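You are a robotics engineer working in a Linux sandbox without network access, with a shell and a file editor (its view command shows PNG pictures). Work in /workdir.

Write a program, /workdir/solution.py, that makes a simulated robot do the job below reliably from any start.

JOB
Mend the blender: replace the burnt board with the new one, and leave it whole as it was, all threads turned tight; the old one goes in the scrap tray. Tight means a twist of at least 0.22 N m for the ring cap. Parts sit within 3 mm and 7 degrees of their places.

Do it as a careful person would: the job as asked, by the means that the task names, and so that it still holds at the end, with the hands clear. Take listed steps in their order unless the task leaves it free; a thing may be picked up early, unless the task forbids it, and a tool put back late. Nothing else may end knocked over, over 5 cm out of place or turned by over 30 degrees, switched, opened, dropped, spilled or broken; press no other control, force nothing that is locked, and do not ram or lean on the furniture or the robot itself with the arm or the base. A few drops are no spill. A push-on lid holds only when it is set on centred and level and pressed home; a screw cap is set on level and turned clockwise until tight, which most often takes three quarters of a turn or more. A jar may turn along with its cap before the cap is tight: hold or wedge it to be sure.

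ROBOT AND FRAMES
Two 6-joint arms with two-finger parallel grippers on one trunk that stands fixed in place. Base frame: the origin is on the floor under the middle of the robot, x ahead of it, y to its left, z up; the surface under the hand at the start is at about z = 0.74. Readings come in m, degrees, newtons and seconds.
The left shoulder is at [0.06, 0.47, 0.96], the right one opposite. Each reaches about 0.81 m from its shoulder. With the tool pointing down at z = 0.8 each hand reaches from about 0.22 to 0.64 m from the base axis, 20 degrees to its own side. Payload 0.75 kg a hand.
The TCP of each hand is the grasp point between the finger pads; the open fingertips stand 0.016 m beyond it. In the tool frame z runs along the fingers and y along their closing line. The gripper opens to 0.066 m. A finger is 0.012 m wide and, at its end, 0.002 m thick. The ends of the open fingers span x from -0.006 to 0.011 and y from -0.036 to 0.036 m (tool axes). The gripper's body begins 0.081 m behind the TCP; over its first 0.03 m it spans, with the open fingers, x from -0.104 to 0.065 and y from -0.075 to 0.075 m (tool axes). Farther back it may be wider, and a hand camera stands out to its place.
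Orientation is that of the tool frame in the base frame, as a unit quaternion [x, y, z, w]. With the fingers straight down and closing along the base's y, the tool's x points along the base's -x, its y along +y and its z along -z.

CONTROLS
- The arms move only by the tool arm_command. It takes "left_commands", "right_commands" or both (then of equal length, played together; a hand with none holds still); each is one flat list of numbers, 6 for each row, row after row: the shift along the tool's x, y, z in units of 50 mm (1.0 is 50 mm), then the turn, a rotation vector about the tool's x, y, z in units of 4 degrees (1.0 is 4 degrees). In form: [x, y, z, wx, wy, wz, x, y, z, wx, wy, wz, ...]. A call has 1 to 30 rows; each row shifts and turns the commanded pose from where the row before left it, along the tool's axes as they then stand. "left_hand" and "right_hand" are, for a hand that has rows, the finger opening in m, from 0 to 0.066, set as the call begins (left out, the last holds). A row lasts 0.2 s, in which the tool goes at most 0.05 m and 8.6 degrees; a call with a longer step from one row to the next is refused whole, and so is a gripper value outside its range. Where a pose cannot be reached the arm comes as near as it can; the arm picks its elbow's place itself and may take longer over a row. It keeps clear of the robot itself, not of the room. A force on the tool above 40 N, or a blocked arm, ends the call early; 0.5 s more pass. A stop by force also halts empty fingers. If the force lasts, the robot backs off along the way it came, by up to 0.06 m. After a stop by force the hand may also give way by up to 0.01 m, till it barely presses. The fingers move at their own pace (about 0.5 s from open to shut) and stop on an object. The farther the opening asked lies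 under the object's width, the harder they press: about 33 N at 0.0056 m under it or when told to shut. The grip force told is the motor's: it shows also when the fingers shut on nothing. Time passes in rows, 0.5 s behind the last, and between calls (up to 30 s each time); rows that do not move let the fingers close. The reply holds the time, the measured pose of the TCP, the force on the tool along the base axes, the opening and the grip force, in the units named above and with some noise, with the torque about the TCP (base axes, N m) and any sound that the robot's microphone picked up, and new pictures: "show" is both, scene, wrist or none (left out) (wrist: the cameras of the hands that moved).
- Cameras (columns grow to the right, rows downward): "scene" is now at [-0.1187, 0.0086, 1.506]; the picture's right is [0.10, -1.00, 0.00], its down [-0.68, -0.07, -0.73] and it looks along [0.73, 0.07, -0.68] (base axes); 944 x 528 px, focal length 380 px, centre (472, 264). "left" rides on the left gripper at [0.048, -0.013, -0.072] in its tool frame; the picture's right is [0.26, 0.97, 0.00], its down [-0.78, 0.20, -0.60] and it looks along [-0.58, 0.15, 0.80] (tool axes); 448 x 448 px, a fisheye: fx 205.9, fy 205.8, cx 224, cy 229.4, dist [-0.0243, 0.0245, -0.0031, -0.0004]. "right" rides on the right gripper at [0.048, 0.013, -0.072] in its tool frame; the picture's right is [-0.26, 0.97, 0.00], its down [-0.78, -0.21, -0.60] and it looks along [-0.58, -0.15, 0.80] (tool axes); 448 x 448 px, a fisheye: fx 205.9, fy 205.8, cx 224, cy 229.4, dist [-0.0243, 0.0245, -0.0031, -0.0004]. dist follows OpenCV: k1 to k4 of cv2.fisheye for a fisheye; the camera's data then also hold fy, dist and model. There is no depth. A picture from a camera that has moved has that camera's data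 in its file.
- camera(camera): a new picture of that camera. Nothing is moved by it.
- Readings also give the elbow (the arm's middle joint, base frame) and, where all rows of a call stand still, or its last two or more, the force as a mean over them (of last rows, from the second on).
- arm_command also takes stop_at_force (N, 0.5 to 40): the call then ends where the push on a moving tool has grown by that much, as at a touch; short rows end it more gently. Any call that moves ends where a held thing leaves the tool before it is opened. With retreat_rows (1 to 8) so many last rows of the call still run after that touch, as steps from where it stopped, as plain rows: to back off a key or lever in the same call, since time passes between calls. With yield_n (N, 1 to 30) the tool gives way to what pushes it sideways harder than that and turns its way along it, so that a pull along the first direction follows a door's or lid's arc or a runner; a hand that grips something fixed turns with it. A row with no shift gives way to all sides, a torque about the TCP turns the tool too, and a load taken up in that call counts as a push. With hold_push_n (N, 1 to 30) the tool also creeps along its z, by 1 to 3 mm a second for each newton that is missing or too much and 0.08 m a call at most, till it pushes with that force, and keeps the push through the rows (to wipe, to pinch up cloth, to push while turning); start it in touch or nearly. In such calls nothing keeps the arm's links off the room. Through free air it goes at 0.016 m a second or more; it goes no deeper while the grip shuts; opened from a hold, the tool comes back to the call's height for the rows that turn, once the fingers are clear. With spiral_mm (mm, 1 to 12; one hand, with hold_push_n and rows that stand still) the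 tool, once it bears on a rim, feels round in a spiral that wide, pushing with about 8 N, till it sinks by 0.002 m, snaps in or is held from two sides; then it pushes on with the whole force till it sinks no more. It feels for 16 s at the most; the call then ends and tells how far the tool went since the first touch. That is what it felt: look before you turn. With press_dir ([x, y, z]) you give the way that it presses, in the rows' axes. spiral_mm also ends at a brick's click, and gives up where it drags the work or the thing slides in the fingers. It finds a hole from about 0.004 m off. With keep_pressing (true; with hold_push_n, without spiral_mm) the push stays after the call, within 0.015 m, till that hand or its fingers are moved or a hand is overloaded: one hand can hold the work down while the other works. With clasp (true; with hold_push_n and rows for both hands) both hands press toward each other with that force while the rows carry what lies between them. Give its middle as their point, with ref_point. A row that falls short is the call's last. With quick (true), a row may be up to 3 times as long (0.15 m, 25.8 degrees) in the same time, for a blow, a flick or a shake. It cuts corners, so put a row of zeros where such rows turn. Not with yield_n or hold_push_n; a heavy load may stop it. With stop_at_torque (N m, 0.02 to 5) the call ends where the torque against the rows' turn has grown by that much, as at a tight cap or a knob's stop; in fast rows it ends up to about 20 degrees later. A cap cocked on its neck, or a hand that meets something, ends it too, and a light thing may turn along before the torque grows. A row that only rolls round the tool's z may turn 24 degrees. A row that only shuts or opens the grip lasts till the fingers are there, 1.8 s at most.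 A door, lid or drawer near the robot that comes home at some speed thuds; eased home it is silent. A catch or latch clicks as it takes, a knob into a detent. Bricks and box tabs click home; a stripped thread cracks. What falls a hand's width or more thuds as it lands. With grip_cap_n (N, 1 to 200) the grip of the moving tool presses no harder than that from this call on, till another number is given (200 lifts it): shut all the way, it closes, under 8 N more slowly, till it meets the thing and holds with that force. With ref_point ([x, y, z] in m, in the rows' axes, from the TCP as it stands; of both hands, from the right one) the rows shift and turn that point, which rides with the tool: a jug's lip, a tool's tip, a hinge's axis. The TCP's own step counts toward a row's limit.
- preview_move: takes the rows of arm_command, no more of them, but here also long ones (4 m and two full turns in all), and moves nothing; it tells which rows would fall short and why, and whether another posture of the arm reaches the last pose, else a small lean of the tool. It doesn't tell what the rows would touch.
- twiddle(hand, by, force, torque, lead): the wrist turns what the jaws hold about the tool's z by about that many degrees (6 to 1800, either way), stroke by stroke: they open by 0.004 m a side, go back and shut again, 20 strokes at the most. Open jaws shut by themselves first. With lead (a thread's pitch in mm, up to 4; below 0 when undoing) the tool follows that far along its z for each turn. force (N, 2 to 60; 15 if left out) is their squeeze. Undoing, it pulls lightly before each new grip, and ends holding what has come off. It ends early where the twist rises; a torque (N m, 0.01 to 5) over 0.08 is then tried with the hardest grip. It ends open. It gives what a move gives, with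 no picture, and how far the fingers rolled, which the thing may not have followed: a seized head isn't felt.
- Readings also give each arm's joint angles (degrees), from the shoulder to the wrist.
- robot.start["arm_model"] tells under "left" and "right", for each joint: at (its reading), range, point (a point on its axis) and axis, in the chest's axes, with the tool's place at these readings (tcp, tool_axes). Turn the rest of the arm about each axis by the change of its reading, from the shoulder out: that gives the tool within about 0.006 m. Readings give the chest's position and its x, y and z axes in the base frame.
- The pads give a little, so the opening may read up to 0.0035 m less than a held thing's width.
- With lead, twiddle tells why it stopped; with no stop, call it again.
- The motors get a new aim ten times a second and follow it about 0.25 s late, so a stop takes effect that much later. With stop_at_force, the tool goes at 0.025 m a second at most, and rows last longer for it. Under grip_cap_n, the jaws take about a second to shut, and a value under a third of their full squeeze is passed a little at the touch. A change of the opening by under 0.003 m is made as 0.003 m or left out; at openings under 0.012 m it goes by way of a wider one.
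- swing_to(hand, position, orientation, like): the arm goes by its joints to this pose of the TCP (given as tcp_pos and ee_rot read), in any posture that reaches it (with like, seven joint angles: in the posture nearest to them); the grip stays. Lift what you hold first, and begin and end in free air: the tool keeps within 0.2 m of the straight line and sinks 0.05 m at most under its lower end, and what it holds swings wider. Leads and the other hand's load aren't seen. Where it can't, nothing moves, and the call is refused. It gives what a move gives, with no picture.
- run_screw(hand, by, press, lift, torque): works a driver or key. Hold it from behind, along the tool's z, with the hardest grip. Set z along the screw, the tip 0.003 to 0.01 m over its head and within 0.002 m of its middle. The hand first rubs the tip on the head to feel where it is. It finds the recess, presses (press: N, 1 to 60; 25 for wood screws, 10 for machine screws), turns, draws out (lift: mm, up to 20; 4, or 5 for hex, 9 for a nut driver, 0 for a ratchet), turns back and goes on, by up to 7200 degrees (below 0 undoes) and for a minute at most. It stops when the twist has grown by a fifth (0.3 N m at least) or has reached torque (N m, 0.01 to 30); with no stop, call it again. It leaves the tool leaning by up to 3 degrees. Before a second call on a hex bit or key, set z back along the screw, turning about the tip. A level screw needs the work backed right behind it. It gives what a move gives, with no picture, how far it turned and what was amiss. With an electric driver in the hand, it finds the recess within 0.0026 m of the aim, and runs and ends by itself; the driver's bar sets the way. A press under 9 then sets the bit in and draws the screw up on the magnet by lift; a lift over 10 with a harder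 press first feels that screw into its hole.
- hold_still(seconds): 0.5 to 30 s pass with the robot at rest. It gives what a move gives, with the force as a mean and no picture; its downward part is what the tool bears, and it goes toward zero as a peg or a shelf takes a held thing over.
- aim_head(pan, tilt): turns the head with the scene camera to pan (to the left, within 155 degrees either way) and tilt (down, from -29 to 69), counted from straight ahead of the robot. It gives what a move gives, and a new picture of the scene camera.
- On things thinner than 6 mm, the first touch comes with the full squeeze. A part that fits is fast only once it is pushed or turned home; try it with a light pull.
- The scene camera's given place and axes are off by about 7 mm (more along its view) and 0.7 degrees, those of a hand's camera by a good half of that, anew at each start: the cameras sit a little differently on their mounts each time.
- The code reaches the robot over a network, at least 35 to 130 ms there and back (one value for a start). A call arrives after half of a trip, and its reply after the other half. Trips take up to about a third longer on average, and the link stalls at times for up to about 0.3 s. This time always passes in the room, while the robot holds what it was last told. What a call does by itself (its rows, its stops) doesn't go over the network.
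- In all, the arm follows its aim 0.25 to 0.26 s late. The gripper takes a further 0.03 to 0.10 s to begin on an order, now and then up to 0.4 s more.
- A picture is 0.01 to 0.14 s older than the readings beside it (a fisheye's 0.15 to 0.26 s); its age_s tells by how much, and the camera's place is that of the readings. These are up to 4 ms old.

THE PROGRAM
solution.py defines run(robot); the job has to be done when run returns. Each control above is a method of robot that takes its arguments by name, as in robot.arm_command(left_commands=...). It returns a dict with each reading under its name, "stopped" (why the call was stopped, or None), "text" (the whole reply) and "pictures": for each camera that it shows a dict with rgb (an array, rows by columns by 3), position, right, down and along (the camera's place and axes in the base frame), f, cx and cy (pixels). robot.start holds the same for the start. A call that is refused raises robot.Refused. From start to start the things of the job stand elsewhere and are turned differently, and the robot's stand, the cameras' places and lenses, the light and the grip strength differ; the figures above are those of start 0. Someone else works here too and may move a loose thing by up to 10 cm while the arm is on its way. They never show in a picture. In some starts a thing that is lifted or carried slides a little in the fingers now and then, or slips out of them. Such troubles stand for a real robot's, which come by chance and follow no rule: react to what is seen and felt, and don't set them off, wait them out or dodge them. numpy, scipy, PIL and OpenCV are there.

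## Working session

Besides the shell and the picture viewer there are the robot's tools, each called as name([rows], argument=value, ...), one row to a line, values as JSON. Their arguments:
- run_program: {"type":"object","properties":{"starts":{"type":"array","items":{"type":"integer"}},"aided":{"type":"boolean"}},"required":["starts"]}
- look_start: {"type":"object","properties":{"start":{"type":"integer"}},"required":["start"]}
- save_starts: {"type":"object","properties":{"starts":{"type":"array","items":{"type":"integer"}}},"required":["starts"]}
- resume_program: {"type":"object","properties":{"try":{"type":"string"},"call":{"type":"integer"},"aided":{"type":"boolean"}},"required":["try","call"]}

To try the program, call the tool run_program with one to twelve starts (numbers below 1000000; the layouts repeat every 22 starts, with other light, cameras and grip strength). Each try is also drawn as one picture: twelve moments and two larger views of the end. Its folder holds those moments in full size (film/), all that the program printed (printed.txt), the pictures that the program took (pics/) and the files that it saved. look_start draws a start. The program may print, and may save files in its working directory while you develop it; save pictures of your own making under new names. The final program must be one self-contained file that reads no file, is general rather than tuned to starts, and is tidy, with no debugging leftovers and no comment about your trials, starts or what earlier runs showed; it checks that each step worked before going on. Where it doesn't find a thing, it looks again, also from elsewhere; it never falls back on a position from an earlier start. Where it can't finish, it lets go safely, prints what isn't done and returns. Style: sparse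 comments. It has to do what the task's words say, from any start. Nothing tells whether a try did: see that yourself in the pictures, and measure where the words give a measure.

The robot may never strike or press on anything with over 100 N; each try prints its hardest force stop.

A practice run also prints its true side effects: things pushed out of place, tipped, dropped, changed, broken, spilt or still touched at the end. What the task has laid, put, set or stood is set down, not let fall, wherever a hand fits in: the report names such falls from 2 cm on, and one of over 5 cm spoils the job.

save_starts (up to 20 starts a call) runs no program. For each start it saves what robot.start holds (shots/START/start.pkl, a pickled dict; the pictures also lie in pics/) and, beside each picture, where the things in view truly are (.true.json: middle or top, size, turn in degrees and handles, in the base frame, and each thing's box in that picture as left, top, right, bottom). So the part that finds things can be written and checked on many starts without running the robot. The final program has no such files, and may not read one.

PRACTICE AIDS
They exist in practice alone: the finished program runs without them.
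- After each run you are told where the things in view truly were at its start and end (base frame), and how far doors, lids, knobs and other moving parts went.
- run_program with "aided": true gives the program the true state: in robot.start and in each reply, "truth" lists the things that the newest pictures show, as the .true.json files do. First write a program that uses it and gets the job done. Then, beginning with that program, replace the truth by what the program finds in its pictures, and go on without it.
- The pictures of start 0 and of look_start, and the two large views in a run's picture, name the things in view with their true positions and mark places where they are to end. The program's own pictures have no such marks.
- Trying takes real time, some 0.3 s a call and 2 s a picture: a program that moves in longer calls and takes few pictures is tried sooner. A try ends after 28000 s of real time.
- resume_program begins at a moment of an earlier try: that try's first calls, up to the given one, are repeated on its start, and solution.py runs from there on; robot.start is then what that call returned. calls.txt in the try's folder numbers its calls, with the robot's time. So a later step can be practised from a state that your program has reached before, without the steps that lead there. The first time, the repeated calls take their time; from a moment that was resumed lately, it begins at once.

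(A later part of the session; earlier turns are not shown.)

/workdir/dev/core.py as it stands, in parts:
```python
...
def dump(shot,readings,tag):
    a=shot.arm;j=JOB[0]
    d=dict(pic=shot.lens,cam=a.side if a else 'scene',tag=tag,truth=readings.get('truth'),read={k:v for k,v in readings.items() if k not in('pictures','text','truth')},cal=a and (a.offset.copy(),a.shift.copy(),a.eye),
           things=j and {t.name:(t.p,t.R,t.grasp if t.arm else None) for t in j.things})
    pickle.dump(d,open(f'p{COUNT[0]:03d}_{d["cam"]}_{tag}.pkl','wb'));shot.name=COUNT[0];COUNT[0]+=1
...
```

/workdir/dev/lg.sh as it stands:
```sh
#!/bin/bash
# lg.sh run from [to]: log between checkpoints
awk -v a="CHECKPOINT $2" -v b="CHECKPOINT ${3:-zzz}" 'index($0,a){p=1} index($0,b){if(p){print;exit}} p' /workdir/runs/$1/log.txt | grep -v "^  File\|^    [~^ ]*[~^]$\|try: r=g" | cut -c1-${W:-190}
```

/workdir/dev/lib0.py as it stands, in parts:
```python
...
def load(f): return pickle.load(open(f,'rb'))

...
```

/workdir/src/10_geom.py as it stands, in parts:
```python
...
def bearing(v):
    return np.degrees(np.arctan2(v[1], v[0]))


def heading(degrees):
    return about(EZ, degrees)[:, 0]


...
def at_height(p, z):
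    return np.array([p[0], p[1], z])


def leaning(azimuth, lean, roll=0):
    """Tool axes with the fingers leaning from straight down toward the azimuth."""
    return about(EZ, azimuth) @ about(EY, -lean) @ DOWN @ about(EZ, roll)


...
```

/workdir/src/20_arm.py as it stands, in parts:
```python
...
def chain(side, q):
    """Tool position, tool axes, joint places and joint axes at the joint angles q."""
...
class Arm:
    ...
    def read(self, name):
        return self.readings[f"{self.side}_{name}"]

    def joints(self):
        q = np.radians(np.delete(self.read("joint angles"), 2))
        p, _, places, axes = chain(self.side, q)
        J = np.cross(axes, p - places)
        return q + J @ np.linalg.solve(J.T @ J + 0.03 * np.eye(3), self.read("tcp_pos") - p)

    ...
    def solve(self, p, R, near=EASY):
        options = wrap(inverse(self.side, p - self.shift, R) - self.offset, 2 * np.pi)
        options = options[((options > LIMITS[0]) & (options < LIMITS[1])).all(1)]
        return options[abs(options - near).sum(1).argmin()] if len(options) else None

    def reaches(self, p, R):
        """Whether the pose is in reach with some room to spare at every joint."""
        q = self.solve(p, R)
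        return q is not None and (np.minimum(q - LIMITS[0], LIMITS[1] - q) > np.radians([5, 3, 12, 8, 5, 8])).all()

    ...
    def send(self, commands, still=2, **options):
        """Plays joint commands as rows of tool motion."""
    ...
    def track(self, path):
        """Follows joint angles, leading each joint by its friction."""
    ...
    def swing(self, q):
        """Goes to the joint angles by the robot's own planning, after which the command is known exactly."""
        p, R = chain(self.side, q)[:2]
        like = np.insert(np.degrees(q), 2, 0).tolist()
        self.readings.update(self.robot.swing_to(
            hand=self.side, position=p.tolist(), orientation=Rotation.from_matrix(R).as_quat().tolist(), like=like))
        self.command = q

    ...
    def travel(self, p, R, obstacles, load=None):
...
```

```bash
cd /workdir && dev/lg.sh 041_start4 stand_board | grep -v "^ *refine\|^ *pic" | cut -c1-170 | tail -90
```

```text
line -> l (672.3 349.2 823.9) err (-1.4 -0.1 2.9) F [-3.0, 0.8, 4.1] Tz 0.07
check_hold new board grasp (-8.5 0.9 3.4)
check_hold ->  new board (678.1 348.2 804.3)[yaw 166.4 z [-86.1  -0.2   3.9]] TRUE [0.678, 0.345, 0.805] yaw 75.0 tilt 1 z [0.779, 0.831] grasp (-9.9 0.1 2.9)
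glance board block (683.8 347.4 756.6)[yaw -13.1 z [ 0.1 -0.  89.9]] TRUE [0.681, 0.345, 0.748] yaw -103.0 tilt 0 z [0.74, 0.757]
glance -> None board block (683.1 347.7 756.2)[yaw -13.0 z [-0.1 -0.1 89.9]] TRUE [0.681, 0.345, 0.748] yaw -103.0 tilt 0 z [0.74, 0.757]
line -> l (672.4 350.2 812.0) err (-0.6 1.1 2.5) F [-1.3, 0.6, 3.9] Tz -0.03
check_hold new board grasp (-9.9 0.1 2.9)
check_hold ->  new board (682.2 349.7 795.0)[yaw 166.8 z [-89.2  -0.4   0.7]] TRUE [0.682, 0.346, 0.796] yaw 76.0 tilt 3 z [0.769, 0.822] grasp (-9.9 0.0 2.9)
glance board block (683.1 347.7 756.2)[yaw -13.0 z [-0.1 -0.1 89.9]] TRUE [0.681, 0.345, 0.748] yaw -103.0 tilt 0 z [0.74, 0.757]
glance -> None board block (683.6 347.6 756.3)[yaw -13.2 z [-0.2 -0.1 89.8]] TRUE [0.681, 0.345, 0.748] yaw -103.0 tilt 0 z [0.74, 0.757]
seat new board grasp (-9.9 0.0 2.9)
  line -> l (672.9 349.5 806.5) err (-2.8 1.6 -0.1) F [-6.3, 1.6, 4.8] Tz 0.04
  line -> l (674.0 348.8 807.6) err (-2.2 1.5 -0.7) F [-9.1, 1.1, 3.2] Tz -0.05
  lower (672.2 350.1 789.5)
    line -> l (674.2 348.6 803.7) err (-1.9 -0.2 -0.6) F [-7.0, 1.8, 5.8] Tz -0.08
    line -> l (674.2 349.4 800.5) err (-1.7 0.2 0.3) F [-6.1, -0.3, 4.6] Tz 0.04
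    line -> l (674.1 349.6 797.3) err (-0.9 0.0 3.2) F [-8.0, 0.1, 6.9] Tz 0.03
    line -> l (673.5 349.9 794.2) err (0.9 -0.4 6.3) F [-9.3, 1.6, 9.1] Tz 0.06
  lower -> (11.1)
  line -> l (672.2 350.1 814.5) err (-0.8 0.1 0.6) F [8.5, -1.1, -8.5] Tz -0.09
  check_hold new board grasp (-9.9 0.0 2.9)
  check_hold ->  new board (682.3 347.6 797.3)[yaw 164.8 z [-89.4   0.5  -0.3]] TRUE [0.682, 0.344, 0.798] yaw 76.0 tilt 4 z [0.772, 0.824] grasp (-9.8 0.3 2.2)
  line -> l (672.3 349.9 808.4) err (-2.1 1.5 -2.7) F [-8.9, 2.1, 3.9] Tz 0.00
  line -> l (673.5 349.1 809.8) err (-1.8 2.6 -0.5) F [-1.6, 0.6, -5.5] Tz -0.02
  line -> l (673.9 348.1 809.4) err (-2.0 2.0 -0.1) F [-5.5, 0.0, 3.7] Tz 0.02
  lower (672.3 349.8 789.4)
    line -> l (674.2 347.9 805.8) err (-1.7 1.9 -0.1) F [-6.5, 2.5, 4.9] Tz -0.02
    line -> l (674.2 347.9 802.3) err (-1.0 1.2 0.7) F [-8.1, 1.4, 4.7] Tz -0.02
    line -> l (673.8 348.2 798.8) err (-0.5 1.0 2.7) F [-4.2, 0.9, 4.7] Tz -0.06
    line -> l (673.3 348.5 795.4) err (1.2 0.6 5.1) F [-9.0, 1.3, 8.8] Tz -0.07
  lower -> (11.1)
  line -> l (672.3 349.8 814.4) err (-0.8 -1.0 0.2) F [8.7, -1.4, -8.6] Tz -0.01
  check_hold new board grasp (-9.8 0.3 2.2)
  check_hold ->  new board (682.4 346.2 796.3)[yaw 168.4 z [-89.9  -0.1   0.1]] TRUE [0.682, 0.343, 0.797] yaw 78.0 tilt 3 z [0.771, 0.823] grasp (-9.9 0.1 2.6)
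  line -> l (672.3 348.0 808.5) err (-1.2 -0.4 -0.3) F [-8.6, 1.1, 3.4] Tz 0.06
  lower (672.6 348.9 789.5)
    line -> l (673.1 348.6 804.8) err (-2.2 0.6 0.3) F [-2.9, -1.0, 4.3] Tz 0.03
    line -> l (674.0 348.4 801.5) err (-0.4 1.5 -0.9) F [-8.4, 1.4, 4.9] Tz 0.05
    line -> l (673.6 347.9 798.2) err (0.7 1.3 2.6) F [-4.2, 3.1, 5.9] Tz -0.04
    line -> l (672.6 347.7 794.8) err (2.2 1.0 5.6) F [-5.2, 1.6, 6.5] Tz 0.03
  lower -> (11.1)
  line -> l (672.6 348.9 814.5) err (-0.1 0.7 0.6) F [6.9, -1.1, -6.9] Tz -0.03
  check_hold new board grasp (-9.9 0.1 2.6)
  check_hold ->  new board (682.9 347.1 797.1)[yaw 165.3 z [-89.5   0.4  -0.3]] TRUE [0.683, 0.344, 0.798] yaw 76.0 tilt 4 z [0.771, 0.824] grasp (-9.8 0.2 2.3)
  line -> l (672.1 349.3 808.5) err (-2.2 0.5 -2.8) F [-7.1, 2.3, 4.8] Tz -0.05
  line -> l (674.1 349.6 809.9) err (-0.9 0.0 -2.7) F [-8.3, 2.1, 2.9] Tz 0.04
  lower (673.5 350.4 789.5)
    line -> l (674.5 350.0 803.9) err (-0.4 -0.1 -0.2) F [-5.4, 0.8, 4.8] Tz 0.03
    line -> l (674.1 350.2 800.7) err (-0.2 -0.2 1.4) F [-3.5, 0.3, 3.9] Tz -0.01
    line -> l (673.8 350.4 797.5) err (0.6 -0.1 3.2) F [-5.8, 0.4, 7.4] Tz 0.06
    line -> l (673.2 350.6 794.3) err (2.0 0.1 6.1) F [-7.9, 1.1, 9.0] Tz -0.08
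  lower -> (11.0)
  line -> l (673.5 350.4 814.5) err (-0.0 1.2 1.3) F [8.4, -1.3, -7.9] Tz -0.04
  check_hold new board grasp (-9.8 0.2 2.3)
  check_hold ->  new board (684.3 349.1 797.4)[yaw 168.8 z [-89.5  -0.5   0. ]] TRUE [0.684, 0.346, 0.798] yaw 78.0 tilt 3 z [0.772, 0.825] grasp (-9.9 -0.0 2.7)
  line -> l (669.7 350.0 808.6) err (-0.5 0.2 -0.2) F [1.8, -1.6, 4.2] Tz 0.01
  line -> l (670.6 349.7 808.7) err (-1.4 1.3 -1.5) F [-7.3, 0.5, 4.2] Tz -0.01
  line -> l (671.6 349.0 809.3) err (-1.9 1.8 -1.8) F [-8.1, 0.7, 2.9] Tz 0.00
  lower (671.1 349.9 789.6)
    line -> l (672.4 348.5 804.2) err (-1.8 0.6 -1.6) F [-5.4, 1.0, 5.2] Tz -0.01
    line -> l (672.7 348.9 801.0) err (-1.7 0.3 -0.1) F [-7.5, 0.8, 4.7] Tz 0.02
    line -> l (672.8 349.1 797.8) err (-0.3 0.5 1.6) F [-6.7, 0.8, 5.7] Tz 0.03
    line -> l (672.1 349.2 794.5) err (0.5 0.8 2.4) F [-6.4, 0.7, 6.7] Tz 0.02
    line -> l (671.3 349.1 791.3) err (1.1 0.7 3.7) F [-1.5, -0.3, 4.5] Tz -0.02
    line -> l (670.5 349.2 788.0) err (1.9 0.6 5.8) F [-2.7, 0.4, 6.3] Tz 0.12
  lower -> (4.4)
seat -> 0.004439536292974833 new board (684.3 349.1 797.4)[yaw 168.8 z [-89.5  -0.5   0. ]] TRUE [0.683, 0.344, 0.776] yaw 76.0 tilt 4 z [0.75, 0.803] grasp (-9.9 -0.0 2.
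line -> l (643.0 355.6 795.9) err (1.5 -0.4 4.8) F [8.7, -2.7, -5.2] Tz 0.01
let_go new board grasp (-9.9 -0.0 2.7)
  !! heard: thud
  grip -> l (0.0448,) 0.0448 0.1N
  line -> l (644.3 354.8 836.5) err (-1.3 -0.5 -0.4) F [8.4, -2.0, -7.5] Tz 0.02
let_go -> None new board (655.9 352.0 783.3)[yaw 166.8 z [-88.8   0.1  -1.2]] TRUE [0.745, 0.307, 0.745] yaw 11.0 tilt 90 z [0.74, 0.75]
== CHECKPOINT hold_body call 167 t 380.5 real 188 cpu 14
travel -> r (482.3 115.5 863.5) err (2.3 -0.6 11.5) q [ 54.  54.  74.  -2. -27.  -2.]
grip -> r (0.066,) 0.0661 0.1N
line -> r (488.2 123.6 863.5) err (-0.7 -0.0 -2.7) F [-6.5, -8.7, 4.0] Tz -0.06
line -> r (488.6 123.6 865.0) err (1.4 -0.4 2.2) F [6.0, 7.9, -5.9] Tz -0.02
line -> r (487.6 123.8 863.2) err (0.2 0.0 1.4) F [0.6, 1.9, 3.5] Tz -0.02
line -> r (499.5 139.9 862.6) err (-0.6 -2.0 -3.7) F [-8.9, -12.4, 5.1] Tz 0.00
line -> r (500.0 140.9 865.0) err (0.0 -1.6 -5.5) F [-10.0, -12.3, 5.5] Tz -0.02
line -> r (499.9 141.2 867.1) err (0.9 -1.0 -0.2) F [3.0, 3.3, -6.6] Tz 0.05
line -> r (499.4 141.0 865.4) err (1.3 -1.0 -0.7) F [-3.8, -6.2, 4.0] Tz 0.02
line -> r (516.5 165.3 863.5) err (-1.1 0.2 -4.2) F [-10.8, -16.3, 4.5] Tz 0.03
grip -> r (0,) 0.0498 26.9N
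Traceback (most recent call last):
core.Trouble: the right hand has not got the body
```

```bash
cd /workdir && dev/lg.sh 041_start6 scrap_burnt | cut -c1-170 | tail -50; dev/lg.sh 041_start9 stand_board | grep "check_hold ->\|glance ->\|lower ->\|inspect ->" | cut -c1-180
```

```text
    refine 0.87 moved (0.2 0.4 2.4) [-0.2  0.1 -0.1]
  inspect -> True scrap tray (458.2 -181.6 777.4)[yaw -0.1 z [-0.1 -0.2 89.8]] TRUE [0.46, -0.18, 0.757] yaw -90.0 tilt 0 z [0.74, 0.775]
find -> None scrap tray (458.2 -181.6 777.4)[yaw -0.1 z [-0.1 -0.2 89.8]] TRUE [0.46, -0.18, 0.757] yaw -90.0 tilt 0 z [0.74, 0.775]
find burnt board
  travel -> l (330.5 542.5 1080.0) err (-1.5 -2.1 0.3) q [-15. -15. 102.  -0.  93.   1.]
  inspect burnt board (309.7 6.0 740.8)[yaw -80.0 z [  0.   0. -90.]] TRUE [0.311, 0.006, 0.745] yaw 10.0 tilt 90 z [0.74, 0.75]
    travel -> r (319.6 -13.1 807.6) err (4.1 3.3 12.7) q [56. 38. 81. 16. 50. 70.]
    grip -> r (0.066,) 0.0660 0.0N
    pic 54
    travel -> r (304.8 7.1 810.8) err (2.9 3.7 12.8) q [  63.   45.   65.    1.   67. -104.]
    pic 55
    search [('0.61', '(308.7 5.0 741.0)', -78)]
    search [('0.61', '(308.7 5.0 747.0)', -78)]
    search [('0.53', '(308.7 5.0 754.0)', -78)]
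    refine 0.90 moved (0.4 -0.2 0.1) [-0.2 -0.  -2.1]
    refine 0.91 moved (0.5 -0.2 0.4) [ 0.2 -9.4 -2.2]
    refine 0.91 moved (0.4 -0.2 -0.1) [-0.5  9.5 -2. ]
    refine 0.90 moved (0.4 -0.1 -5.6) [-0.2  0.5 -2.1]
    refine 0.91 moved (0.5 -0.1 -5.3) [ 0.4 -8.8 -2.2]
    refine 0.90 moved (0.4 -0.1 -5.8) [-0.4 10.1 -2. ]
    refine 0.92 moved (0.5 -0.1 -12.0) [ 0.5  1.5 -2.2]
    refine 0.94 moved (0.5 -0.2 -11.5) [ 0.2 -7.2 -2.2]
    refine 0.91 moved (0.5 -0.1 -12.4) [-0.2 10.7 -2.1]
  inspect -> True burnt board (309.1 4.9 742.5)[yaw -80.2 z [ -3.8   0.1 -86.2]] TRUE [0.311, 0.006, 0.745] yaw 10.0 tilt 90 z [0.74, 0.75]
find -> None burnt board (309.1 4.9 742.5)[yaw -80.2 z [ -3.8   0.1 -86.2]] TRUE [0.311, 0.006, 0.745] yaw 10.0 tilt 90 z [0.74, 0.75]
take burnt board (309.1 4.9 742.5)[yaw -80.2 z [ -3.8   0.1 -86.2]] TRUE [0.311, 0.006, 0.745] yaw 10.0 tilt 90 z [0.74, 0.75]
  travel -> r (307.2 16.0 799.8) err (1.8 5.6 12.3) q [ 62.  46.  66.   3.  63. 141.]
  grip -> r (0.048,) 0.0480 0.1N
  line -> r (307.2 16.0 791.8) err (-0.4 0.3 -4.4) F [-4.1, -4.3, 2.1] Tz -0.02
  pic 56
  glance burnt board (309.1 4.9 742.5)[yaw -80.2 z [ -3.8   0.1 -86.2]] TRUE [0.311, 0.006, 0.745] yaw 10.0 tilt 90 z [0.74, 0.75]
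    refine 0.79 moved (-0.3 0.9 0.3) [ 0.   0.2 -0.2]
  glance -> None burnt board (308.8 5.8 742.8)[yaw -80.0 z [ -3.6   0.1 -86.4]] TRUE [0.311, 0.006, 0.745] yaw 10.0 tilt 90 z [0.74, 0.75]
  line -> r (307.1 16.9 780.3) err (0.1 0.1 -0.6) F [-3.5, -7.3, 3.7] Tz 0.00
  lower (306.9 17.0 760.1)
    line -> r (306.9 16.9 776.4) err (0.6 0.4 -1.2) F [-3.7, -7.5, 2.2] Tz 0.02
    line -> r (306.6 16.7 773.1) err (0.5 0.9 -1.0) F [1.5, 2.0, 2.9] Tz 0.03
    line -> r (306.5 16.3 769.9) err (0.2 0.5 -1.6) F [1.0, 2.5, 2.4] Tz 0.03
    line -> r (306.6 16.4 766.6) err (-0.4 -0.8 -1.5) F [-2.6, -6.9, 2.8] Tz 0.01
    line -> r (306.9 17.1 763.3) err (0.3 1.1 -2.5) F [-5.3, -12.2, 1.6] Tz -0.02
    line -> r (306.7 16.5 760.1) err (0.4 2.1 1.2) F [3.0, 5.1, -3.5] Tz -0.01
  lower -> (1.2)
  grip -> r (0,) 0.0249 29.0N
Traceback (most recent call last):
core.Trouble: the fingers have not got the burnt board

pic 57
  inspect -> True board block (525.5 270.3 758.6)[yaw 0.1 z [ 0.1 -0.1 89.9]] TRUE [0.53, 0.27, 0.748] yaw -90.0 tilt 0 z [0.74, 0.757]
  inspect -> True new board (506.5 173.2 746.7)[yaw -31.1 z [-1.  -1.4 88.2]] TRUE [0.51, 0.174, 0.744] yaw -121.0 tilt 86 z [0.737, 0.751]
  glance -> None new board (506.5 173.8 746.9)[yaw -31.2 z [-1.1 -1.4 88.2]] TRUE [0.51, 0.174, 0.744] yaw -121.0 tilt 86 z [0.737, 0.751]
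  lower -> (-1.0)
  check_hold ->  new board (376.4 368.3 799.6)[yaw -99.5 z [-5.   2.7 84.3]] TRUE [0.381, 0.368, 0.796] yaw 170.0 tilt 84 z [0.787, 0.804] grasp (-11.0 0.1 -3.6)
  lower -> (0.5)
  inspect -> True board block (525.5 270.3 758.0)[yaw -0.2 z [ 0.1 -0.1 89.9]] TRUE [0.53, 0.27, 0.748] yaw -90.0 tilt 0 z [0.74, 0.757]
  inspect -> True new board (370.9 370.2 747.6)[yaw -100.5 z [-2.6  0.9 87.3]] TRUE [0.376, 0.371, 0.744] yaw 170.0 tilt 86 z [0.737, 0.751]
  glance -> None new board (371.0 370.2 747.9)[yaw -100.3 z [-2.5  0.9 87.3]] TRUE [0.376, 0.371, 0.744] yaw 170.0 tilt 86 z [0.737, 0.751]
  lower -> (-1.5)
check_hold ->  new board (529.5 272.3 808.7)[yaw -178.9 z [-88.   -0.1   2. ]] TRUE [0.536, 0.268, 0.809] yaw 90.0 tilt 2 z [0.783, 0.835] grasp (-11.8 4.4 3.3)
glance -> None board block (524.6 270.1 757.8)[yaw -0.1 z [ 0.1 -0.1 89.8]] TRUE [0.53, 0.27, 0.748] yaw -90.0 tilt 0 z [0.74, 0.757]
check_hold ->  new board (526.5 270.8 796.7)[yaw -179.6 z [-89.1   0.4   0.8]] TRUE [0.533, 0.266, 0.797] yaw 89.0 tilt 4 z [0.77, 0.823] grasp (-11.7 4.3 3.9)
glance -> None board block (524.7 270.4 757.7)[yaw -0.0 z [ 0.2 -0.1 89.8]] TRUE [0.53, 0.27, 0.748] yaw -90.0 tilt 0 z [0.74, 0.757]
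  lower -> (9.7)
  check_hold ->  new board (526.7 272.3 799.3)[yaw -179.9 z [-89.1   0.7  -0.6]] TRUE [0.533, 0.268, 0.8] yaw 89.0 tilt 6 z [0.773, 0.826] grasp (-11.7 4.3 3.8)
  lower -> (9.8)
  check_hold ->  new board (527.3 271.8 799.3)[yaw -179.3 z [-89.1   0.8  -0.4]] TRUE [0.534, 0.267, 0.8] yaw 89.0 tilt 5 z [0.773, 0.826] grasp (-11.7 4.3 3.6)
  lower -> (9.9)
  check_hold ->  new board (527.4 269.7 798.4)[yaw 179.7 z [-89.1   0.6  -0.7]] TRUE [0.534, 0.265, 0.799] yaw 88.0 tilt 5 z [0.772, 0.825] grasp (-11.7 4.4 3.5)
  lower -> (9.7)
  check_hold ->  new board (528.9 270.9 799.9)[yaw 179.6 z [-88.8   1.1   0.4]] TRUE [0.535, 0.266, 0.8] yaw 88.0 tilt 5 z [0.773, 0.827] grasp (-11.6 4.5 3.5)
  lower -> (10.0)
  check_hold ->  new board (525.9 272.1 798.9)[yaw 180.0 z [-88.9   1.   -0.6]] TRUE [0.532, 0.267, 0.799] yaw 89.0 tilt 5 z [0.773, 0.826] grasp (-11.6 4.5 3.4)
  lower -> (9.9)
  check_hold ->  new board (528.9 270.6 799.0)[yaw -179.9 z [-88.6   0.9   1.1]] TRUE [0.535, 0.266, 0.799] yaw 89.0 tilt 5 z [0.773, 0.826] grasp (-11.5 4.4 3.6)
  lower -> (9.9)
  check_hold ->  new board (527.6 274.5 798.3)[yaw 179.7 z [-88.8   0.8  -0.9]] TRUE [0.534, 0.27, 0.798] yaw 89.0 tilt 6 z [0.772, 0.825] grasp (-11.5 4.4 3.4)
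  lower -> (9.7)
  check_hold ->  new board (527.2 270.6 798.6)[yaw 179.8 z [-89.2   0.3  -0.8]] TRUE [0.534, 0.266, 0.799] yaw 89.0 tilt 6 z [0.772, 0.825] grasp (-11.6 4.4 3.2)
  lower -> (10.4)
  check_hold ->  new board (527.8 268.1 797.2)[yaw -179.7 z [-88.6   1.   -1. ]] TRUE [0.534, 0.263, 0.797] yaw 89.0 tilt 6 z [0.771, 0.824] grasp (-11.6 4.3 3.1)
  lower -> (10.1)
  check_hold ->  new board (527.0 273.9 798.5)[yaw 179.7 z [-89.2   0.8   0. ]] TRUE [0.533, 0.269, 0.799] yaw 88.0 tilt 5 z [0.772, 0.825] grasp (-11.5 4.2 3.4)
  lower -> (9.8)
  check_hold ->  new board (528.7 269.6 797.9)[yaw -179.5 z [-88.8   1.   -0.6]] TRUE [0.535, 0.265, 0.798] yaw 89.0 tilt 6 z [0.771, 0.825] grasp (-11.5 4.3 3.3)
  lower -> (10.0)
  check_hold ->  new board (527.3 272.4 797.5)[yaw 180.0 z [-89.    1.   -0.3]] TRUE [0.534, 0.268, 0.798] yaw 88.0 tilt 5 z [0.771, 0.824] grasp (-11.5 4.4 3.3)
  lower -> (14.1)
  check_hold ->  new board (524.4 270.9 793.4)[yaw 179.3 z [-88.8   0.4   1.2]] TRUE [0.532, 0.266, 0.793] yaw 88.0 tilt 2 z [0.767, 0.82] grasp (-15.4 4.2 2.4)
  lower -> (10.2)
  check_hold ->  new board (528.8 268.2 797.8)[yaw 179.8 z [-89.1   0.8  -0.1]] TRUE [0.536, 0.264, 0.798] yaw 88.0 tilt 4 z [0.771, 0.824] grasp (-15.4 4.2 2.6)
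```

```bash
cd /workdir && cat > dev/ident.py <<'E'
from core import *
def ident(robot):
    np.set_printoptions(precision=2)
    rd=dict(robot.start);a=Arm(robot,rd,'left');S=SHOULDER['left'];rng=np.random.default_rng(int(rd['left_tcp_pos'][0]*1e4));out=[]
    a.swing(a.solve(at_height(S+heading(15)*.28,1.08),leaning(15,0)))
    def rec(tag,q0):
        out.append(dict(tag=tag,q0=q0,cmd=a.command.copy(),q=a.joints(),F=np.r_[a.read('wrist_force'),a.read('wrist_torque')],t=rd['t']))
    for name,(r,z,lean) in dict(A=(.5,.975,0),B=(.62,.85,51),C=(.45,.82,0),D=(.55,.975,20)).items():
        p=at_height(S+heading(8)*r,z);R=leaning(8,lean);a.travel(p,R,np.array([[2.,2,2,0]]));q=a.solve(p,R)
        for k in range(12):
            s=rng.choice([-1,1],6) if k>=8 else np.ones(6)*(1,-1)[k%4>1]
            q0=q-s*np.radians([1,3.5,2,1,1.5,1])-lag('left',q).mean(0);q1=q-lag('left',q).mean(0)
            a.send([q0]);b=a.joints()
            try:
                if k%2: a.swing(q1);rec(name+'swing',b);a.readings.update(robot.hold_still(seconds=.5));rec(name+'swing+',b)
                else: a.send([q1]);rec(name+'rows',b)
            except robot.Refused as e: print(name,k,str(e)[:100])
    pickle.dump(out,open('ident.pkl','wb'))
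E
cat > solution.py <<'E'
import sys; sys.path.insert(0,'/workdir/dev')
from ident import *
def run(robot): ident(robot)
E
python3 -c "import solution"
```

```text
(no output)
```

run_program(starts=[0,4], aided=true)

```text
start 0: the program ran to its end; ended at 162 s after 125 calls; force stops 0; side effects: none; picture: runs/042_start0/film.png
truly, at the start (base frame, m): new board middle [0.519, -0.025, 0.744], turned 36.0 degrees; handle shell middle [0.42, 0.07, 0.903], turned -90.0 degrees; ring cap middle [0.42, 0.07, 0.947], turned -90.0 degrees; top knob middle [0.42, 0.07, 0.96], turned -90.0 degrees; scrap tray top [0.46, -0.23, 0.744], turned -90.0 degrees; blender body middle [0.42, 0.07, 0.854], turned -90.0 degrees; scrap tray middle [0.46, -0.23, 0.757], turned -90.0 degrees
truly, at the end (base frame, m): new board middle [0.519, -0.025, 0.744], turned 36.0 degrees; handle shell middle [0.42, 0.07, 0.903], turned -90.0 degrees; ring cap middle [0.42, 0.07, 0.947], turned -90.0 degrees; top knob middle [0.42, 0.07, 0.96], turned -90.0 degrees; scrap tray top [0.46, -0.23, 0.744], turned -90.0 degrees; blender body middle [0.42, 0.07, 0.854], turned -90.0 degrees; board block middle [0.48, 0.27, 0.748], turned -90.0 degrees; scrap tray middle [0.46, -0.23, 0.757], turned -90.0 degrees

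start 4: the program ran to its end; ended at 158 s after 125 calls; force stops 0; side effects: none; picture: runs/042_start4/film.png
truly, at the start (base frame, m): new board middle [0.637, 0.351, 0.75], turned -114.0 degrees; handle shell middle [0.52, 0.17, 0.903], turned -90.0 degrees; ring cap middle [0.52, 0.17, 0.947], turned -90.0 degrees; top knob middle [0.52, 0.17, 0.96], turned -90.0 degrees; scrap tray top [0.56, -0.13, 0.744], turned -90.0 degrees; blender body middle [0.52, 0.17, 0.854], turned -90.0 degrees
truly, at the end (base frame, m): new board middle [0.637, 0.351, 0.75], turned -114.0 degrees; handle shell middle [0.52, 0.17, 0.903], turned -90.0 degrees; ring cap middle [0.52, 0.17, 0.947], turned -90.0 degrees; top knob middle [0.52, 0.17, 0.96], turned -90.0 degrees; scrap tray top [0.56, -0.13, 0.744], turned -90.0 degrees; board block middle [0.681, 0.345, 0.748], turned -103.0 degrees; blender body middle [0.52, 0.17, 0.854], turned -90.0 degrees
```

View /workdir/runs/041_start4/film.png

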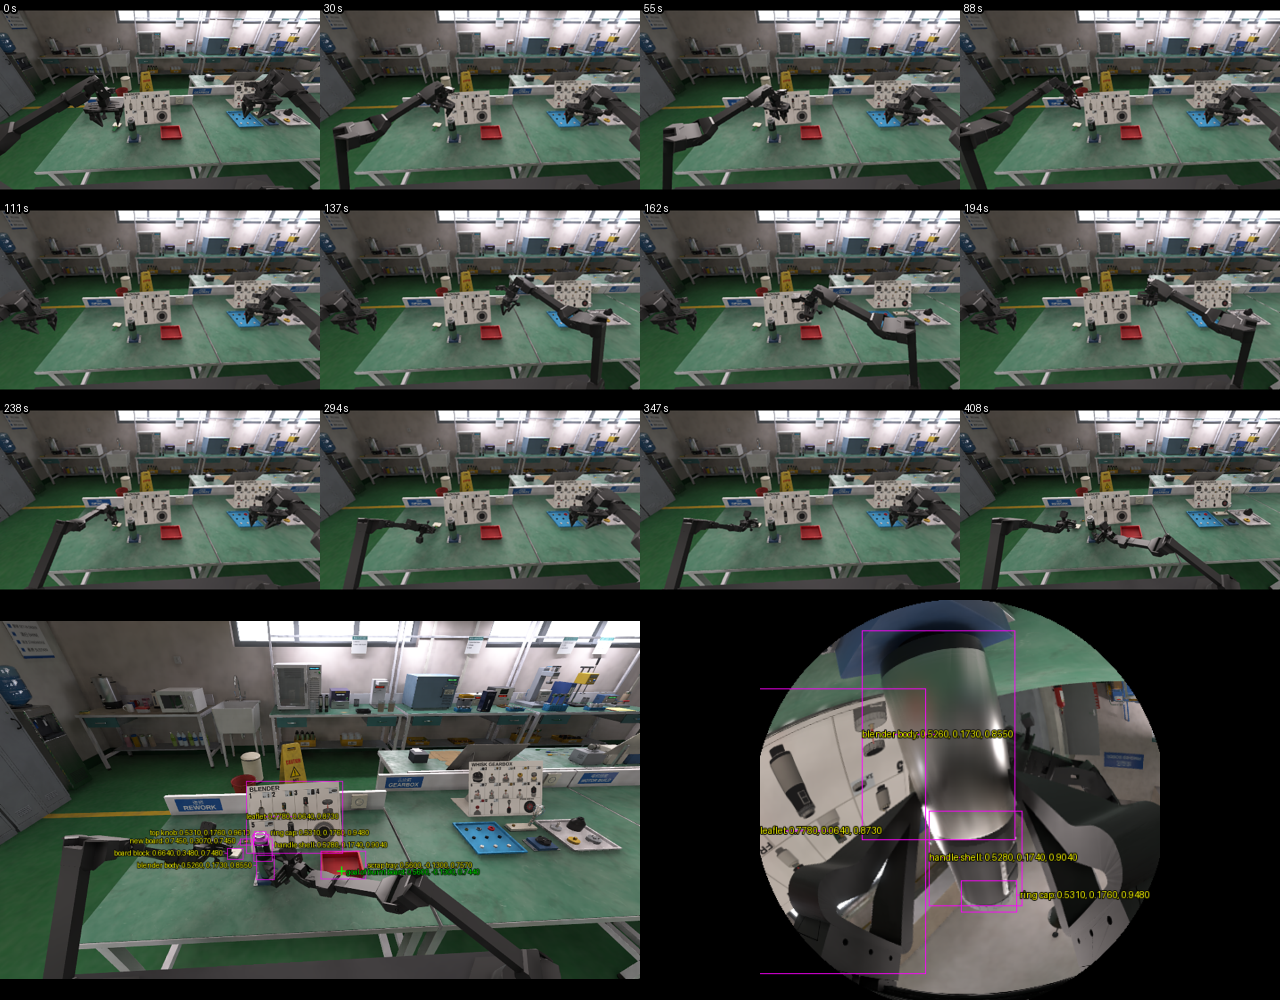

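```bash
cd /workdir && cat > /tmp/t.py <<'E'
import sys;sys.path.insert(0,'/workdir/dev')
from core import *
np.set_printoptions(precision=2,formatter={'float':lambda x:'%5.2f'%x})
for run in ('042_start0',):
  D=pickle.load(open(f'runs/{run}/ident.pkl','rb'))
  for d in D:
    if d['tag'][0] not in 'AB': continue
    p,R,pl,ax=chain('left',d['q']);J=np.hstack([np.cross(ax,p-pl),ax]);tau=J@d['F']
    print('%-8s'%d['tag'],''.join('+' if x>0 else '-' for x in d['q']-d['q0']),'lag',np.degrees(d['q']-d['cmd']),'tau',tau,'t %.1f'%d['t'])
E
python3 /tmp/t.py
```

```text
Arows    ++++++ lag [ 0.06  0.17  0.06 -0.32 -0.29  0.20] tau [ 0.10 -1.71 -1.81 -0.01 -0.89 -0.04] t 7.0
Aswing   ++++++ lag [-0.09  0.17 -0.02 -0.29 -0.38 -0.10] tau [-0.48 -1.72 -1.23 -0.27 -0.36 -0.00] t 9.3
Aswing+  ++++++ lag [-0.02  0.44  0.01 -0.31 -0.13 -0.10] tau [-0.12 -0.60  0.06 -0.10  0.18  0.00] t 10.5
Arows    ------ lag [ 0.21  2.47  0.78 -0.10  0.52  0.20] tau [ 0.08  2.92  1.94  0.12  0.31  0.03] t 13.3
Aswing   ------ lag [ 0.12  2.56  1.07  0.31  0.22  0.00] tau [ 0.46  2.22  1.54  0.24  0.33 -0.00] t 15.6
Aswing+  ------ lag [ 0.09  2.52  0.85  0.20  0.23 -0.00] tau [ 0.26  2.72  1.84  0.16  0.23  0.03] t 16.7
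Arows    ++++++ lag [-0.18  0.08  0.30  0.11 -0.37 -0.20] tau [-0.28 -1.70 -1.62 -0.17 -0.64 -0.01] t 19.6
Aswing   ++++++ lag [-0.19  0.26 -0.11 -0.09 -0.16 -0.30] tau [-0.14 -1.14 -0.61 -0.10 -0.11 -0.02] t 21.9
Aswing+  ++++++ lag [-0.19  0.42 -0.08  0.00  0.08 -0.20] tau [-0.28 -0.36  0.56 -0.18  0.53 -0.01] t 23.0
Arows    ------ lag [ 0.20  2.66  0.38  0.00  0.53  0.20] tau [-0.18  2.79  1.91 -0.00  0.24  0.06] t 25.8
Aswing   ------ lag [ 0.21  2.57  0.99  0.00  0.13  0.10] tau [ 0.01  2.31  1.72  0.05  0.47  0.01] t 28.1
Aswing+  ------ lag [ 0.16  2.48  0.90 -0.02  0.13  0.10] tau [ 0.27  1.97  1.21  0.19  0.20  0.05] t 29.3
Arows    +-+++- lag [-0.18  2.53  0.06  0.11 -0.27  0.30] tau [-0.36 -0.69 -3.97 -0.18 -3.32  0.05] t 31.7
Aswing   +++--- lag [-0.19  0.36 -0.41  0.10  0.44  0.10] tau [-0.06 -1.84 -1.46  0.01 -0.12  0.00] t 34.0
Aswing+  +++--- lag [-0.16  0.41 -0.17  0.11  0.39  0.10] tau [-0.38 -1.70 -1.70 -0.13 -0.44  0.02] t 35.1
Arows    ++-+-- lag [-0.13  0.18  1.10 -0.31 -0.06  0.10] tau [-0.30  1.37  3.58 -0.19  2.61  0.01] t 37.6
Aswing   +-++-- lag [-0.09  2.77 -0.31 -0.30  0.43  0.20] tau [-0.55 -1.11 -4.25 -0.26 -3.02  0.03] t 39.7
Aswing+  +-++-- lag [-0.03  2.65 -0.18 -0.31  0.37  0.20] tau [-0.57 -0.92 -3.84 -0.28 -2.75 -0.01] t 40.8
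Brows    ++++++ lag [-0.21  0.23  0.22 -0.50 -0.19  0.40] tau [-0.07 -2.14 -1.88 -0.02 -0.80 -0.02] t 48.1
Bswing   +++-++ lag [-0.18  0.31 -0.27 -1.40  0.02  1.00] tau [ 0.07 -1.70 -1.68 -0.00 -0.82 -0.00] t 50.4
Bswing+  ++++++ lag [-0.15  0.38 -0.06 -0.60  0.02  0.70] tau [ 0.25 -2.32 -1.92 -0.06 -0.82 -0.06] t 51.5
Brows    ---+-- lag [ 0.15  3.10  0.23 -0.80  0.61  0.90] tau [ 0.24  2.80  1.76 -0.03  0.84 -0.03] t 54.4
Bswing   ------ lag [ 0.13  2.76  0.77  0.70  0.63 -0.80] tau [-0.16  3.36  2.49 -0.03  1.14 -0.02] t 56.7
Bswing+  ---+-- lag [ 0.13  2.68  0.62  1.50  0.61 -1.50] tau [ 0.18  3.43  2.44 -0.04  1.02 -0.04] t 57.8
Brows    ++++++ lag [-0.29  0.39 -0.16 -0.10  0.12  0.10] tau [-0.41 -1.38 -1.29 -0.03 -0.67 -0.03] t 60.7
Bswing   ++++++ lag [-0.15  0.28 -0.08 -1.30 -0.09  1.00] tau [ 0.13 -1.96 -1.90 -0.05 -0.87 -0.05] t 63.0
Bswing+  ++++++ lag [-0.15  0.35  0.02 -0.80 -0.09  0.60] tau [-0.08 -2.05 -1.95 -0.03 -0.82 -0.03] t 64.1
Brows    ------ lag [ 0.24  3.03  0.05 -1.30  1.02  1.10] tau [-0.02  3.21  2.56  0.01  1.07  0.01] t 67.0
Bswing   ---+-- lag [ 0.13  2.78  0.81  0.00  0.41 -0.10] tau [ 0.12  3.11  2.37  0.04  1.12  0.04] t 69.3
Bswing+  ------ lag [ 0.13  2.71  0.74 -0.40  0.42  0.10] tau [ 0.15  3.22  2.07  0.02  1.00  0.02] t 70.4
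Brows    -----+ lag [ 0.05  2.88  0.48  0.20  0.74 -0.30] tau [ 0.19  3.52  2.65  0.00  1.16 -0.00] t 73.2
Bswing   +++-+- lag [-0.17  0.28 -0.07  1.30 -0.18 -1.40] tau [-0.15 -1.75 -1.66 -0.03 -0.83 -0.03] t 75.5
Bswing+  +++-+- lag [-0.15  0.31  0.06  1.70 -0.17 -1.70] tau [ 0.03 -1.30 -1.28 -0.02 -0.69 -0.02] t 76.7
Brows    -+-+++ lag [ 0.13  0.57  0.30  1.00  0.40 -1.00] tau [ 0.07 -0.03  2.28 -0.05  0.84 -0.05] t 79.1
Bswing   +++++- lag [-0.14  0.20 -0.08  2.30 -0.09 -2.40] tau [-0.19 -1.83 -1.77 -0.03 -0.87 -0.03] t 81.4
Bswing+  +++++- lag [-0.11  0.40 -0.04  2.80  0.03 -2.80] tau [-0.91 -1.78 -1.21 -0.01 -0.67 -0.01] t 82.5
```

```bash
cd /workdir && cat > dev/ident.py <<'E'
from core import *
def ident(robot):
    rd=dict(robot.start);arms=[Arm(robot,rd,h) for h in('left','right')];rng=np.random.default_rng(int(rd['left_tcp_pos'][0]*1e4));out=[]
    for a in arms: a.swing(a.solve(at_height(SHOULDER[a.side]+heading(-HANDED[a.side]*15)*.28,1.08),leaning(-HANDED[a.side]*15,0)))
    for a,n in zip(arms,(22,10)):
      az=-HANDED[a.side]*8
      for i in range(n):
        while True:
            r,z,lean=rng.uniform(.35,.72),rng.uniform(.86,1.0),rng.choice([0,0,15,25,40,55,80]);p=at_height(SHOULDER[a.side]+heading(az)*r,z);R=leaning(az,lean,rng.choice([0,0,170]))
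            if a.reaches(p,R) and a.solve(p,R)[2]>.8 and abs(a.solve(p,R)[4])>.3: break
        a.travel(p,R,np.array([[2.,2,2,0]]));q=a.solve(p,R)
        for k in range(10):
            if k%2==0: d=rng.choice([-1,1],6)*np.radians([.3,.45,.6,.4,.6,.5])
            q0=a.joints();t=q0+d;a.track([t])
            out.append(dict(side=a.side,q0=q0,t=t,cmd=a.command.copy(),q=a.joints(),k=k))
    pickle.dump(out,open('ident.pkl','wb'))
E
python3 -c "import solution"
```

```text
(no output)
```

run_program(starts=[0,4,6,9,12,17], aided=true)

```text
start 0: the program ran to its end; ended at 565 s after 356 calls; force stops 0; side effects: none; picture: runs/043_start0/film.png
truly, at the start (base frame, m): new board middle [0.519, -0.025, 0.744], turned 36.0 degrees; handle shell middle [0.42, 0.07, 0.903], turned -90.0 degrees; ring cap middle [0.42, 0.07, 0.947], turned -90.0 degrees; top knob middle [0.42, 0.07, 0.96], turned -90.0 degrees; scrap tray top [0.46, -0.23, 0.744], turned -90.0 degrees; blender body middle [0.42, 0.07, 0.854], turned -90.0 degrees; scrap tray middle [0.46, -0.23, 0.757], turned -90.0 degrees
truly, at the end (base frame, m): new board middle [0.519, -0.025, 0.744], turned 36.0 degrees; handle shell middle [0.42, 0.07, 0.903], turned -90.0 degrees; ring cap middle [0.42, 0.07, 0.947], turned -90.0 degrees; top knob middle [0.42, 0.07, 0.96], turned -90.0 degrees; scrap tray top [0.46, -0.23, 0.744], turned -90.0 degrees; board block middle [0.48, 0.27, 0.748], turned -90.0 degrees; scrap tray middle [0.46, -0.23, 0.757], turned -90.0 degrees; blender body middle [0.42, 0.07, 0.854], turned -90.0 degrees

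start 4: the program ran to its end; ended at 550 s after 354 calls; force stops 0; side effects: none; picture: runs/043_start4/film.png
truly, at the start (base frame, m): new board middle [0.637, 0.351, 0.75], turned -114.0 degrees; handle shell middle [0.52, 0.17, 0.903], turned -90.0 degrees; ring cap middle [0.52, 0.17, 0.947], turned -90.0 degrees; top knob middle [0.52, 0.17, 0.96], turned -90.0 degrees; scrap tray top [0.56, -0.13, 0.744], turned -90.0 degrees; blender body middle [0.52, 0.17, 0.854], turned -90.0 degrees
truly, at the end (base frame, m): new board middle [0.637, 0.351, 0.75], turned -114.0 degrees; handle shell middle [0.52, 0.17, 0.903], turned -90.0 degrees; ring cap middle [0.52, 0.17, 0.947], turned -90.0 degrees; top knob middle [0.52, 0.17, 0.96], turned -90.0 degrees; scrap tray top [0.56, -0.13, 0.744], turned -90.0 degrees; board block middle [0.681, 0.345, 0.748], turned -103.0 degrees; blender body middle [0.52, 0.17, 0.854], turned -90.0 degrees; scrap tray middle [0.56, -0.13, 0.757], turned -90.0 degrees

start 6: the program ran to its end; ended at 565 s after 355 calls; force stops 0; side effects: none; picture: runs/043_start6/film.png
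truly, at the start (base frame, m): new board middle [0.481, 0.225, 0.744], turned 4.0 degrees; handle shell middle [0.42, 0.12, 0.903], turned -90.0 degrees; ring cap middle [0.42, 0.12, 0.947], turned -90.0 degrees; top knob middle [0.42, 0.12, 0.96], turned -90.0 degrees; scrap tray top [0.46, -0.18, 0.744], turned -90.0 degrees; blender body middle [0.42, 0.12, 0.854], turned -90.0 degrees; scrap tray middle [0.46, -0.18, 0.757], turned -90.0 degrees; board block middle [0.48, 0.32, 0.748], turned -90.0 degrees
truly, at the end (base frame, m): new board middle [0.481, 0.225, 0.744], turned 4.0 degrees; handle shell middle [0.42, 0.12, 0.903], turned -90.0 degrees; ring cap middle [0.42, 0.12, 0.947], turned -90.0 degrees; top knob middle [0.42, 0.12, 0.96], turned -90.0 degrees; scrap tray top [0.46, -0.18, 0.744], turned -90.0 degrees; board block middle [0.48, 0.32, 0.748], turned -90.0 degrees; scrap tray middle [0.46, -0.18, 0.757], turned -90.0 degrees; blender body middle [0.42, 0.12, 0.854], turned -90.0 degrees

start 9: the program ran to its end; ended at 546 s after 355 calls; force stops 0; side effects: none; picture: runs/043_start9/film.png
truly, at the start (base frame, m): new board middle [0.51, 0.174, 0.744], turned -121.0 degrees; handle shell middle [0.47, 0.07, 0.903], turned -90.0 degrees; ring cap middle [0.47, 0.07, 0.947], turned -90.0 degrees; top knob middle [0.47, 0.07, 0.96], turned -90.0 degrees; scrap tray top [0.51, -0.23, 0.744], turned -90.0 degrees; blender body middle [0.47, 0.07, 0.854], turned -90.0 degrees; board block middle [0.53, 0.27, 0.748], turned -90.0 degrees; scrap tray middle [0.51, -0.23, 0.757], turned -90.0 degrees
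truly, at the end (base frame, m): new board middle [0.51, 0.174, 0.744], turned -121.0 degrees; handle shell middle [0.47, 0.07, 0.903], turned -90.0 degrees; ring cap middle [0.47, 0.07, 0.947], turned -90.0 degrees; top knob middle [0.47, 0.07, 0.96], turned -90.0 degrees; scrap tray top [0.51, -0.23, 0.744], turned -90.0 degrees; scrap tray middle [0.51, -0.23, 0.757], turned -90.0 degrees; board block middle [0.53, 0.27, 0.748], turned -90.0 degrees; leaflet middle [0.766, -0.199, 0.873], turned -76.0 degrees

start 12: the program ran to its end; ended at 549 s after 355 calls; force stops 0; side effects: none; picture: runs/043_start12/film.png
truly, at the start (base frame, m): new board middle [0.395, 0.411, 0.744], turned 113.0 degrees; handle shell middle [0.42, 0.22, 0.903], turned -90.0 degrees; ring cap middle [0.42, 0.22, 0.947], turned -90.0 degrees; top knob middle [0.42, 0.22, 0.96], turned -90.0 degrees; scrap tray top [0.46, -0.08, 0.744], turned -90.0 degrees; blender body middle [0.42, 0.22, 0.854], turned -90.0 degrees
truly, at the end (base frame, m): new board middle [0.395, 0.411, 0.744], turned 113.0 degrees; handle shell middle [0.42, 0.22, 0.903], turned -90.0 degrees; ring cap middle [0.42, 0.22, 0.947], turned -90.0 degrees; top knob middle [0.42, 0.22, 0.96], turned -90.0 degrees; scrap tray top [0.46, -0.08, 0.744], turned -90.0 degrees; board block middle [0.48, 0.42, 0.748], turned -90.0 degrees; blue gear tray middle [0.61, -0.815, 0.748], turned -90.0 degrees; blender body middle [0.42, 0.22, 0.854], turned -90.0 degrees

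start 17: the program ran to its end; ended at 555 s after 355 calls; force stops 0; side effects: none; picture: runs/043_start17/film.png
truly, at the start (base frame, m): new board middle [0.364, -0.015, 0.744], turned 169.0 degrees; handle shell middle [0.37, 0.12, 0.903], turned -90.0 degrees; ring cap middle [0.37, 0.12, 0.947], turned -90.0 degrees; top knob middle [0.37, 0.12, 0.96], turned -90.0 degrees; scrap tray top [0.41, -0.18, 0.744], turned -90.0 degrees; blender body middle [0.37, 0.12, 0.854], turned -90.0 degrees; scrap tray middle [0.41, -0.18, 0.757], turned -90.0 degrees; board block middle [0.43, 0.32, 0.748], turned -90.0 degrees
truly, at the end (base frame, m): new board middle [0.364, -0.015, 0.744], turned 169.0 degrees; handle shell middle [0.37, 0.12, 0.903], turned -90.0 degrees; ring cap middle [0.37, 0.12, 0.947], turned -90.0 degrees; top knob middle [0.37, 0.12, 0.96], turned -90.0 degrees; scrap tray top [0.41, -0.18, 0.744], turned -90.0 degrees; board block middle [0.43, 0.32, 0.748], turned -90.0 degrees; scrap tray middle [0.41, -0.18, 0.757], turned -90.0 degrees
```

```bash
cd /workdir && cat > dev/t_lag.py <<'E'
import sys;sys.path.insert(0,'/workdir/dev')
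from core import *
np.set_printoptions(precision=2,formatter={'float':lambda x:'%5.2f'%x})
rows=[]
for f in sorted(glob.glob('runs/043_*/ident.pkl')):
  for d in pickle.load(open(f,'rb')):
    p,R,pl,ax=chain(d['side'],d['q']);S=SHOULDER[d['side']];u=heading(bearing(pl[4]-S))
    e,w,h=(pl[2]-S)@u,(pl[4]-pl[2])@u,(p-pl[4])@u;cam=R[:,0]@u
    rows.append(np.r_[int(f.split('start')[1].split('/')[0]),d['side']=='right',d['k']%2,e,w,h,cam,np.degrees(d['q']-d['cmd']),np.sign(d['t']-d['q0']),np.degrees(d['q']-d['q0']),np.degrees(d['q']-d['t'])])
A=np.array(rows);L,Sg,M,E=A[:,7:13],A[:,13:19],A[:,19:25],A[:,25:31]
print('err sd first',E[A[:,2]==0].std(0),'second',E[A[:,2]==1].std(0))
for j in range(6):
  for s in (1,-1):
    m=(Sg[:,j]==s)&(M[:,j]*s>.05)
    cols={1:[3,4,5],2:[4,5],4:[5]}.get(j,[])
    X=np.c_[np.ones(len(A)),A[:,cols]];c=np.linalg.lstsq(X[m],L[m,j],rcond=None)[0];r=L[:,j]-X@c
    print('j%d %+d n %d/%d'%(j+1,s,m.sum(),(Sg[:,j]==s).sum()),c,'sd %.2f'%r[m].std(),'1st/2nd',np.array([r[m&(A[:,2]==k)].mean() for k in(0,1)]),'L',np.array([r[m&(A[:,0]==n)&(A[:,1]==0)].mean() for n in (0,4,6,9,12,17)]),'R',np.array([r[m&(A[:,0]==n)&(A[:,1]==1)].mean() for n in (0,4,6,9,12,17)]))
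E
python3 dev/t_lag.py
```

```text
err sd first [ 0.14  0.23  0.28  0.30  0.30  0.32] second [ 0.14  0.23  0.28  0.30  0.31  0.32]
j1 +1 n 922/950 [-0.11] sd 0.13 1st/2nd [-0.00  0.00] L [ 0.02  0.11  0.06  0.05 -0.08 -0.06] R [-0.06 -0.02 -0.06 -0.06 -0.09  0.01]
j1 -1 n 913/970 [ 0.14] sd 0.11 1st/2nd [ 0.00 -0.00] L [ 0.04  0.05  0.02  0.04 -0.03  0.03] R [-0.11  0.02 -0.03 -0.04 -0.07 -0.02]
j2 +1 n 854/900 [-0.13  1.35  0.48  0.43] sd 0.17 1st/2nd [ 0.00 -0.00] L [-0.02 -0.11  0.16  0.08 -0.12 -0.05] R [-0.07 -0.08  0.05 -0.06  0.16  0.04]
j2 -1 n 1007/1020 [ 0.55  5.35  3.48  1.07] sd 0.18 1st/2nd [-0.00  0.00] L [-0.07 -0.04  0.15  0.03 -0.15  0.09] R [-0.11  0.04 -0.03  0.10 -0.01 -0.09]
j3 +1 n 950/990 [-0.40  1.27  0.13] sd 0.23 1st/2nd [-0.01  0.01] L [ 0.04  0.19  0.04 -0.10 -0.12 -0.17] R [ 0.09 -0.06  0.07  0.13 -0.15  0.02]
j3 -1 n 912/930 [ 0.49  0.55  0.44] sd 0.24 1st/2nd [-0.01  0.01] L [ 0.13  0.08 -0.01 -0.19 -0.04 -0.13] R [ 0.21 -0.00  0.01  0.14 -0.09  0.18]
j4 +1 n 920/990 [-0.03] sd 0.27 1st/2nd [ 0.01 -0.01] L [ 0.06 -0.05 -0.04 -0.01  0.01 -0.02] R [ 0.02  0.06 -0.00 -0.03  0.11 -0.01]
j4 -1 n 851/930 [ 0.05] sd 0.25 1st/2nd [-0.00  0.00] L [ 0.03 -0.05 -0.04  0.02  0.08 -0.03] R [ 0.02 -0.05 -0.05  0.02 -0.02  0.06]
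j5 +1 n 898/920 [-0.16  0.93] sd 0.29 1st/2nd [ 0.01 -0.01] L [-0.09 -0.16 -0.16  0.20  0.29  0.14] R [-0.19  0.12 -0.06 -0.22  0.06 -0.19]
j5 -1 n 977/1000 [ 0.29  0.64] sd 0.27 1st/2nd [ 0.00 -0.00] L [-0.06 -0.02 -0.32  0.13  0.19  0.19] R [-0.08  0.08 -0.09 -0.19  0.07 -0.09]
j6 +1 n 855/950 [-0.16] sd 0.26 1st/2nd [-0.00  0.00] L [-0.01  0.13 -0.02  0.05 -0.01 -0.04] R [-0.05 -0.01 -0.04 -0.05 -0.06 -0.03]
j6 -1 n 917/970 [ 0.04] sd 0.29 1st/2nd [-0.00  0.00] L [ 0.03  0.09  0.03  0.07 -0.05 -0.02] R [-0.13 -0.05  0.02 -0.02 -0.19  0.04]
```

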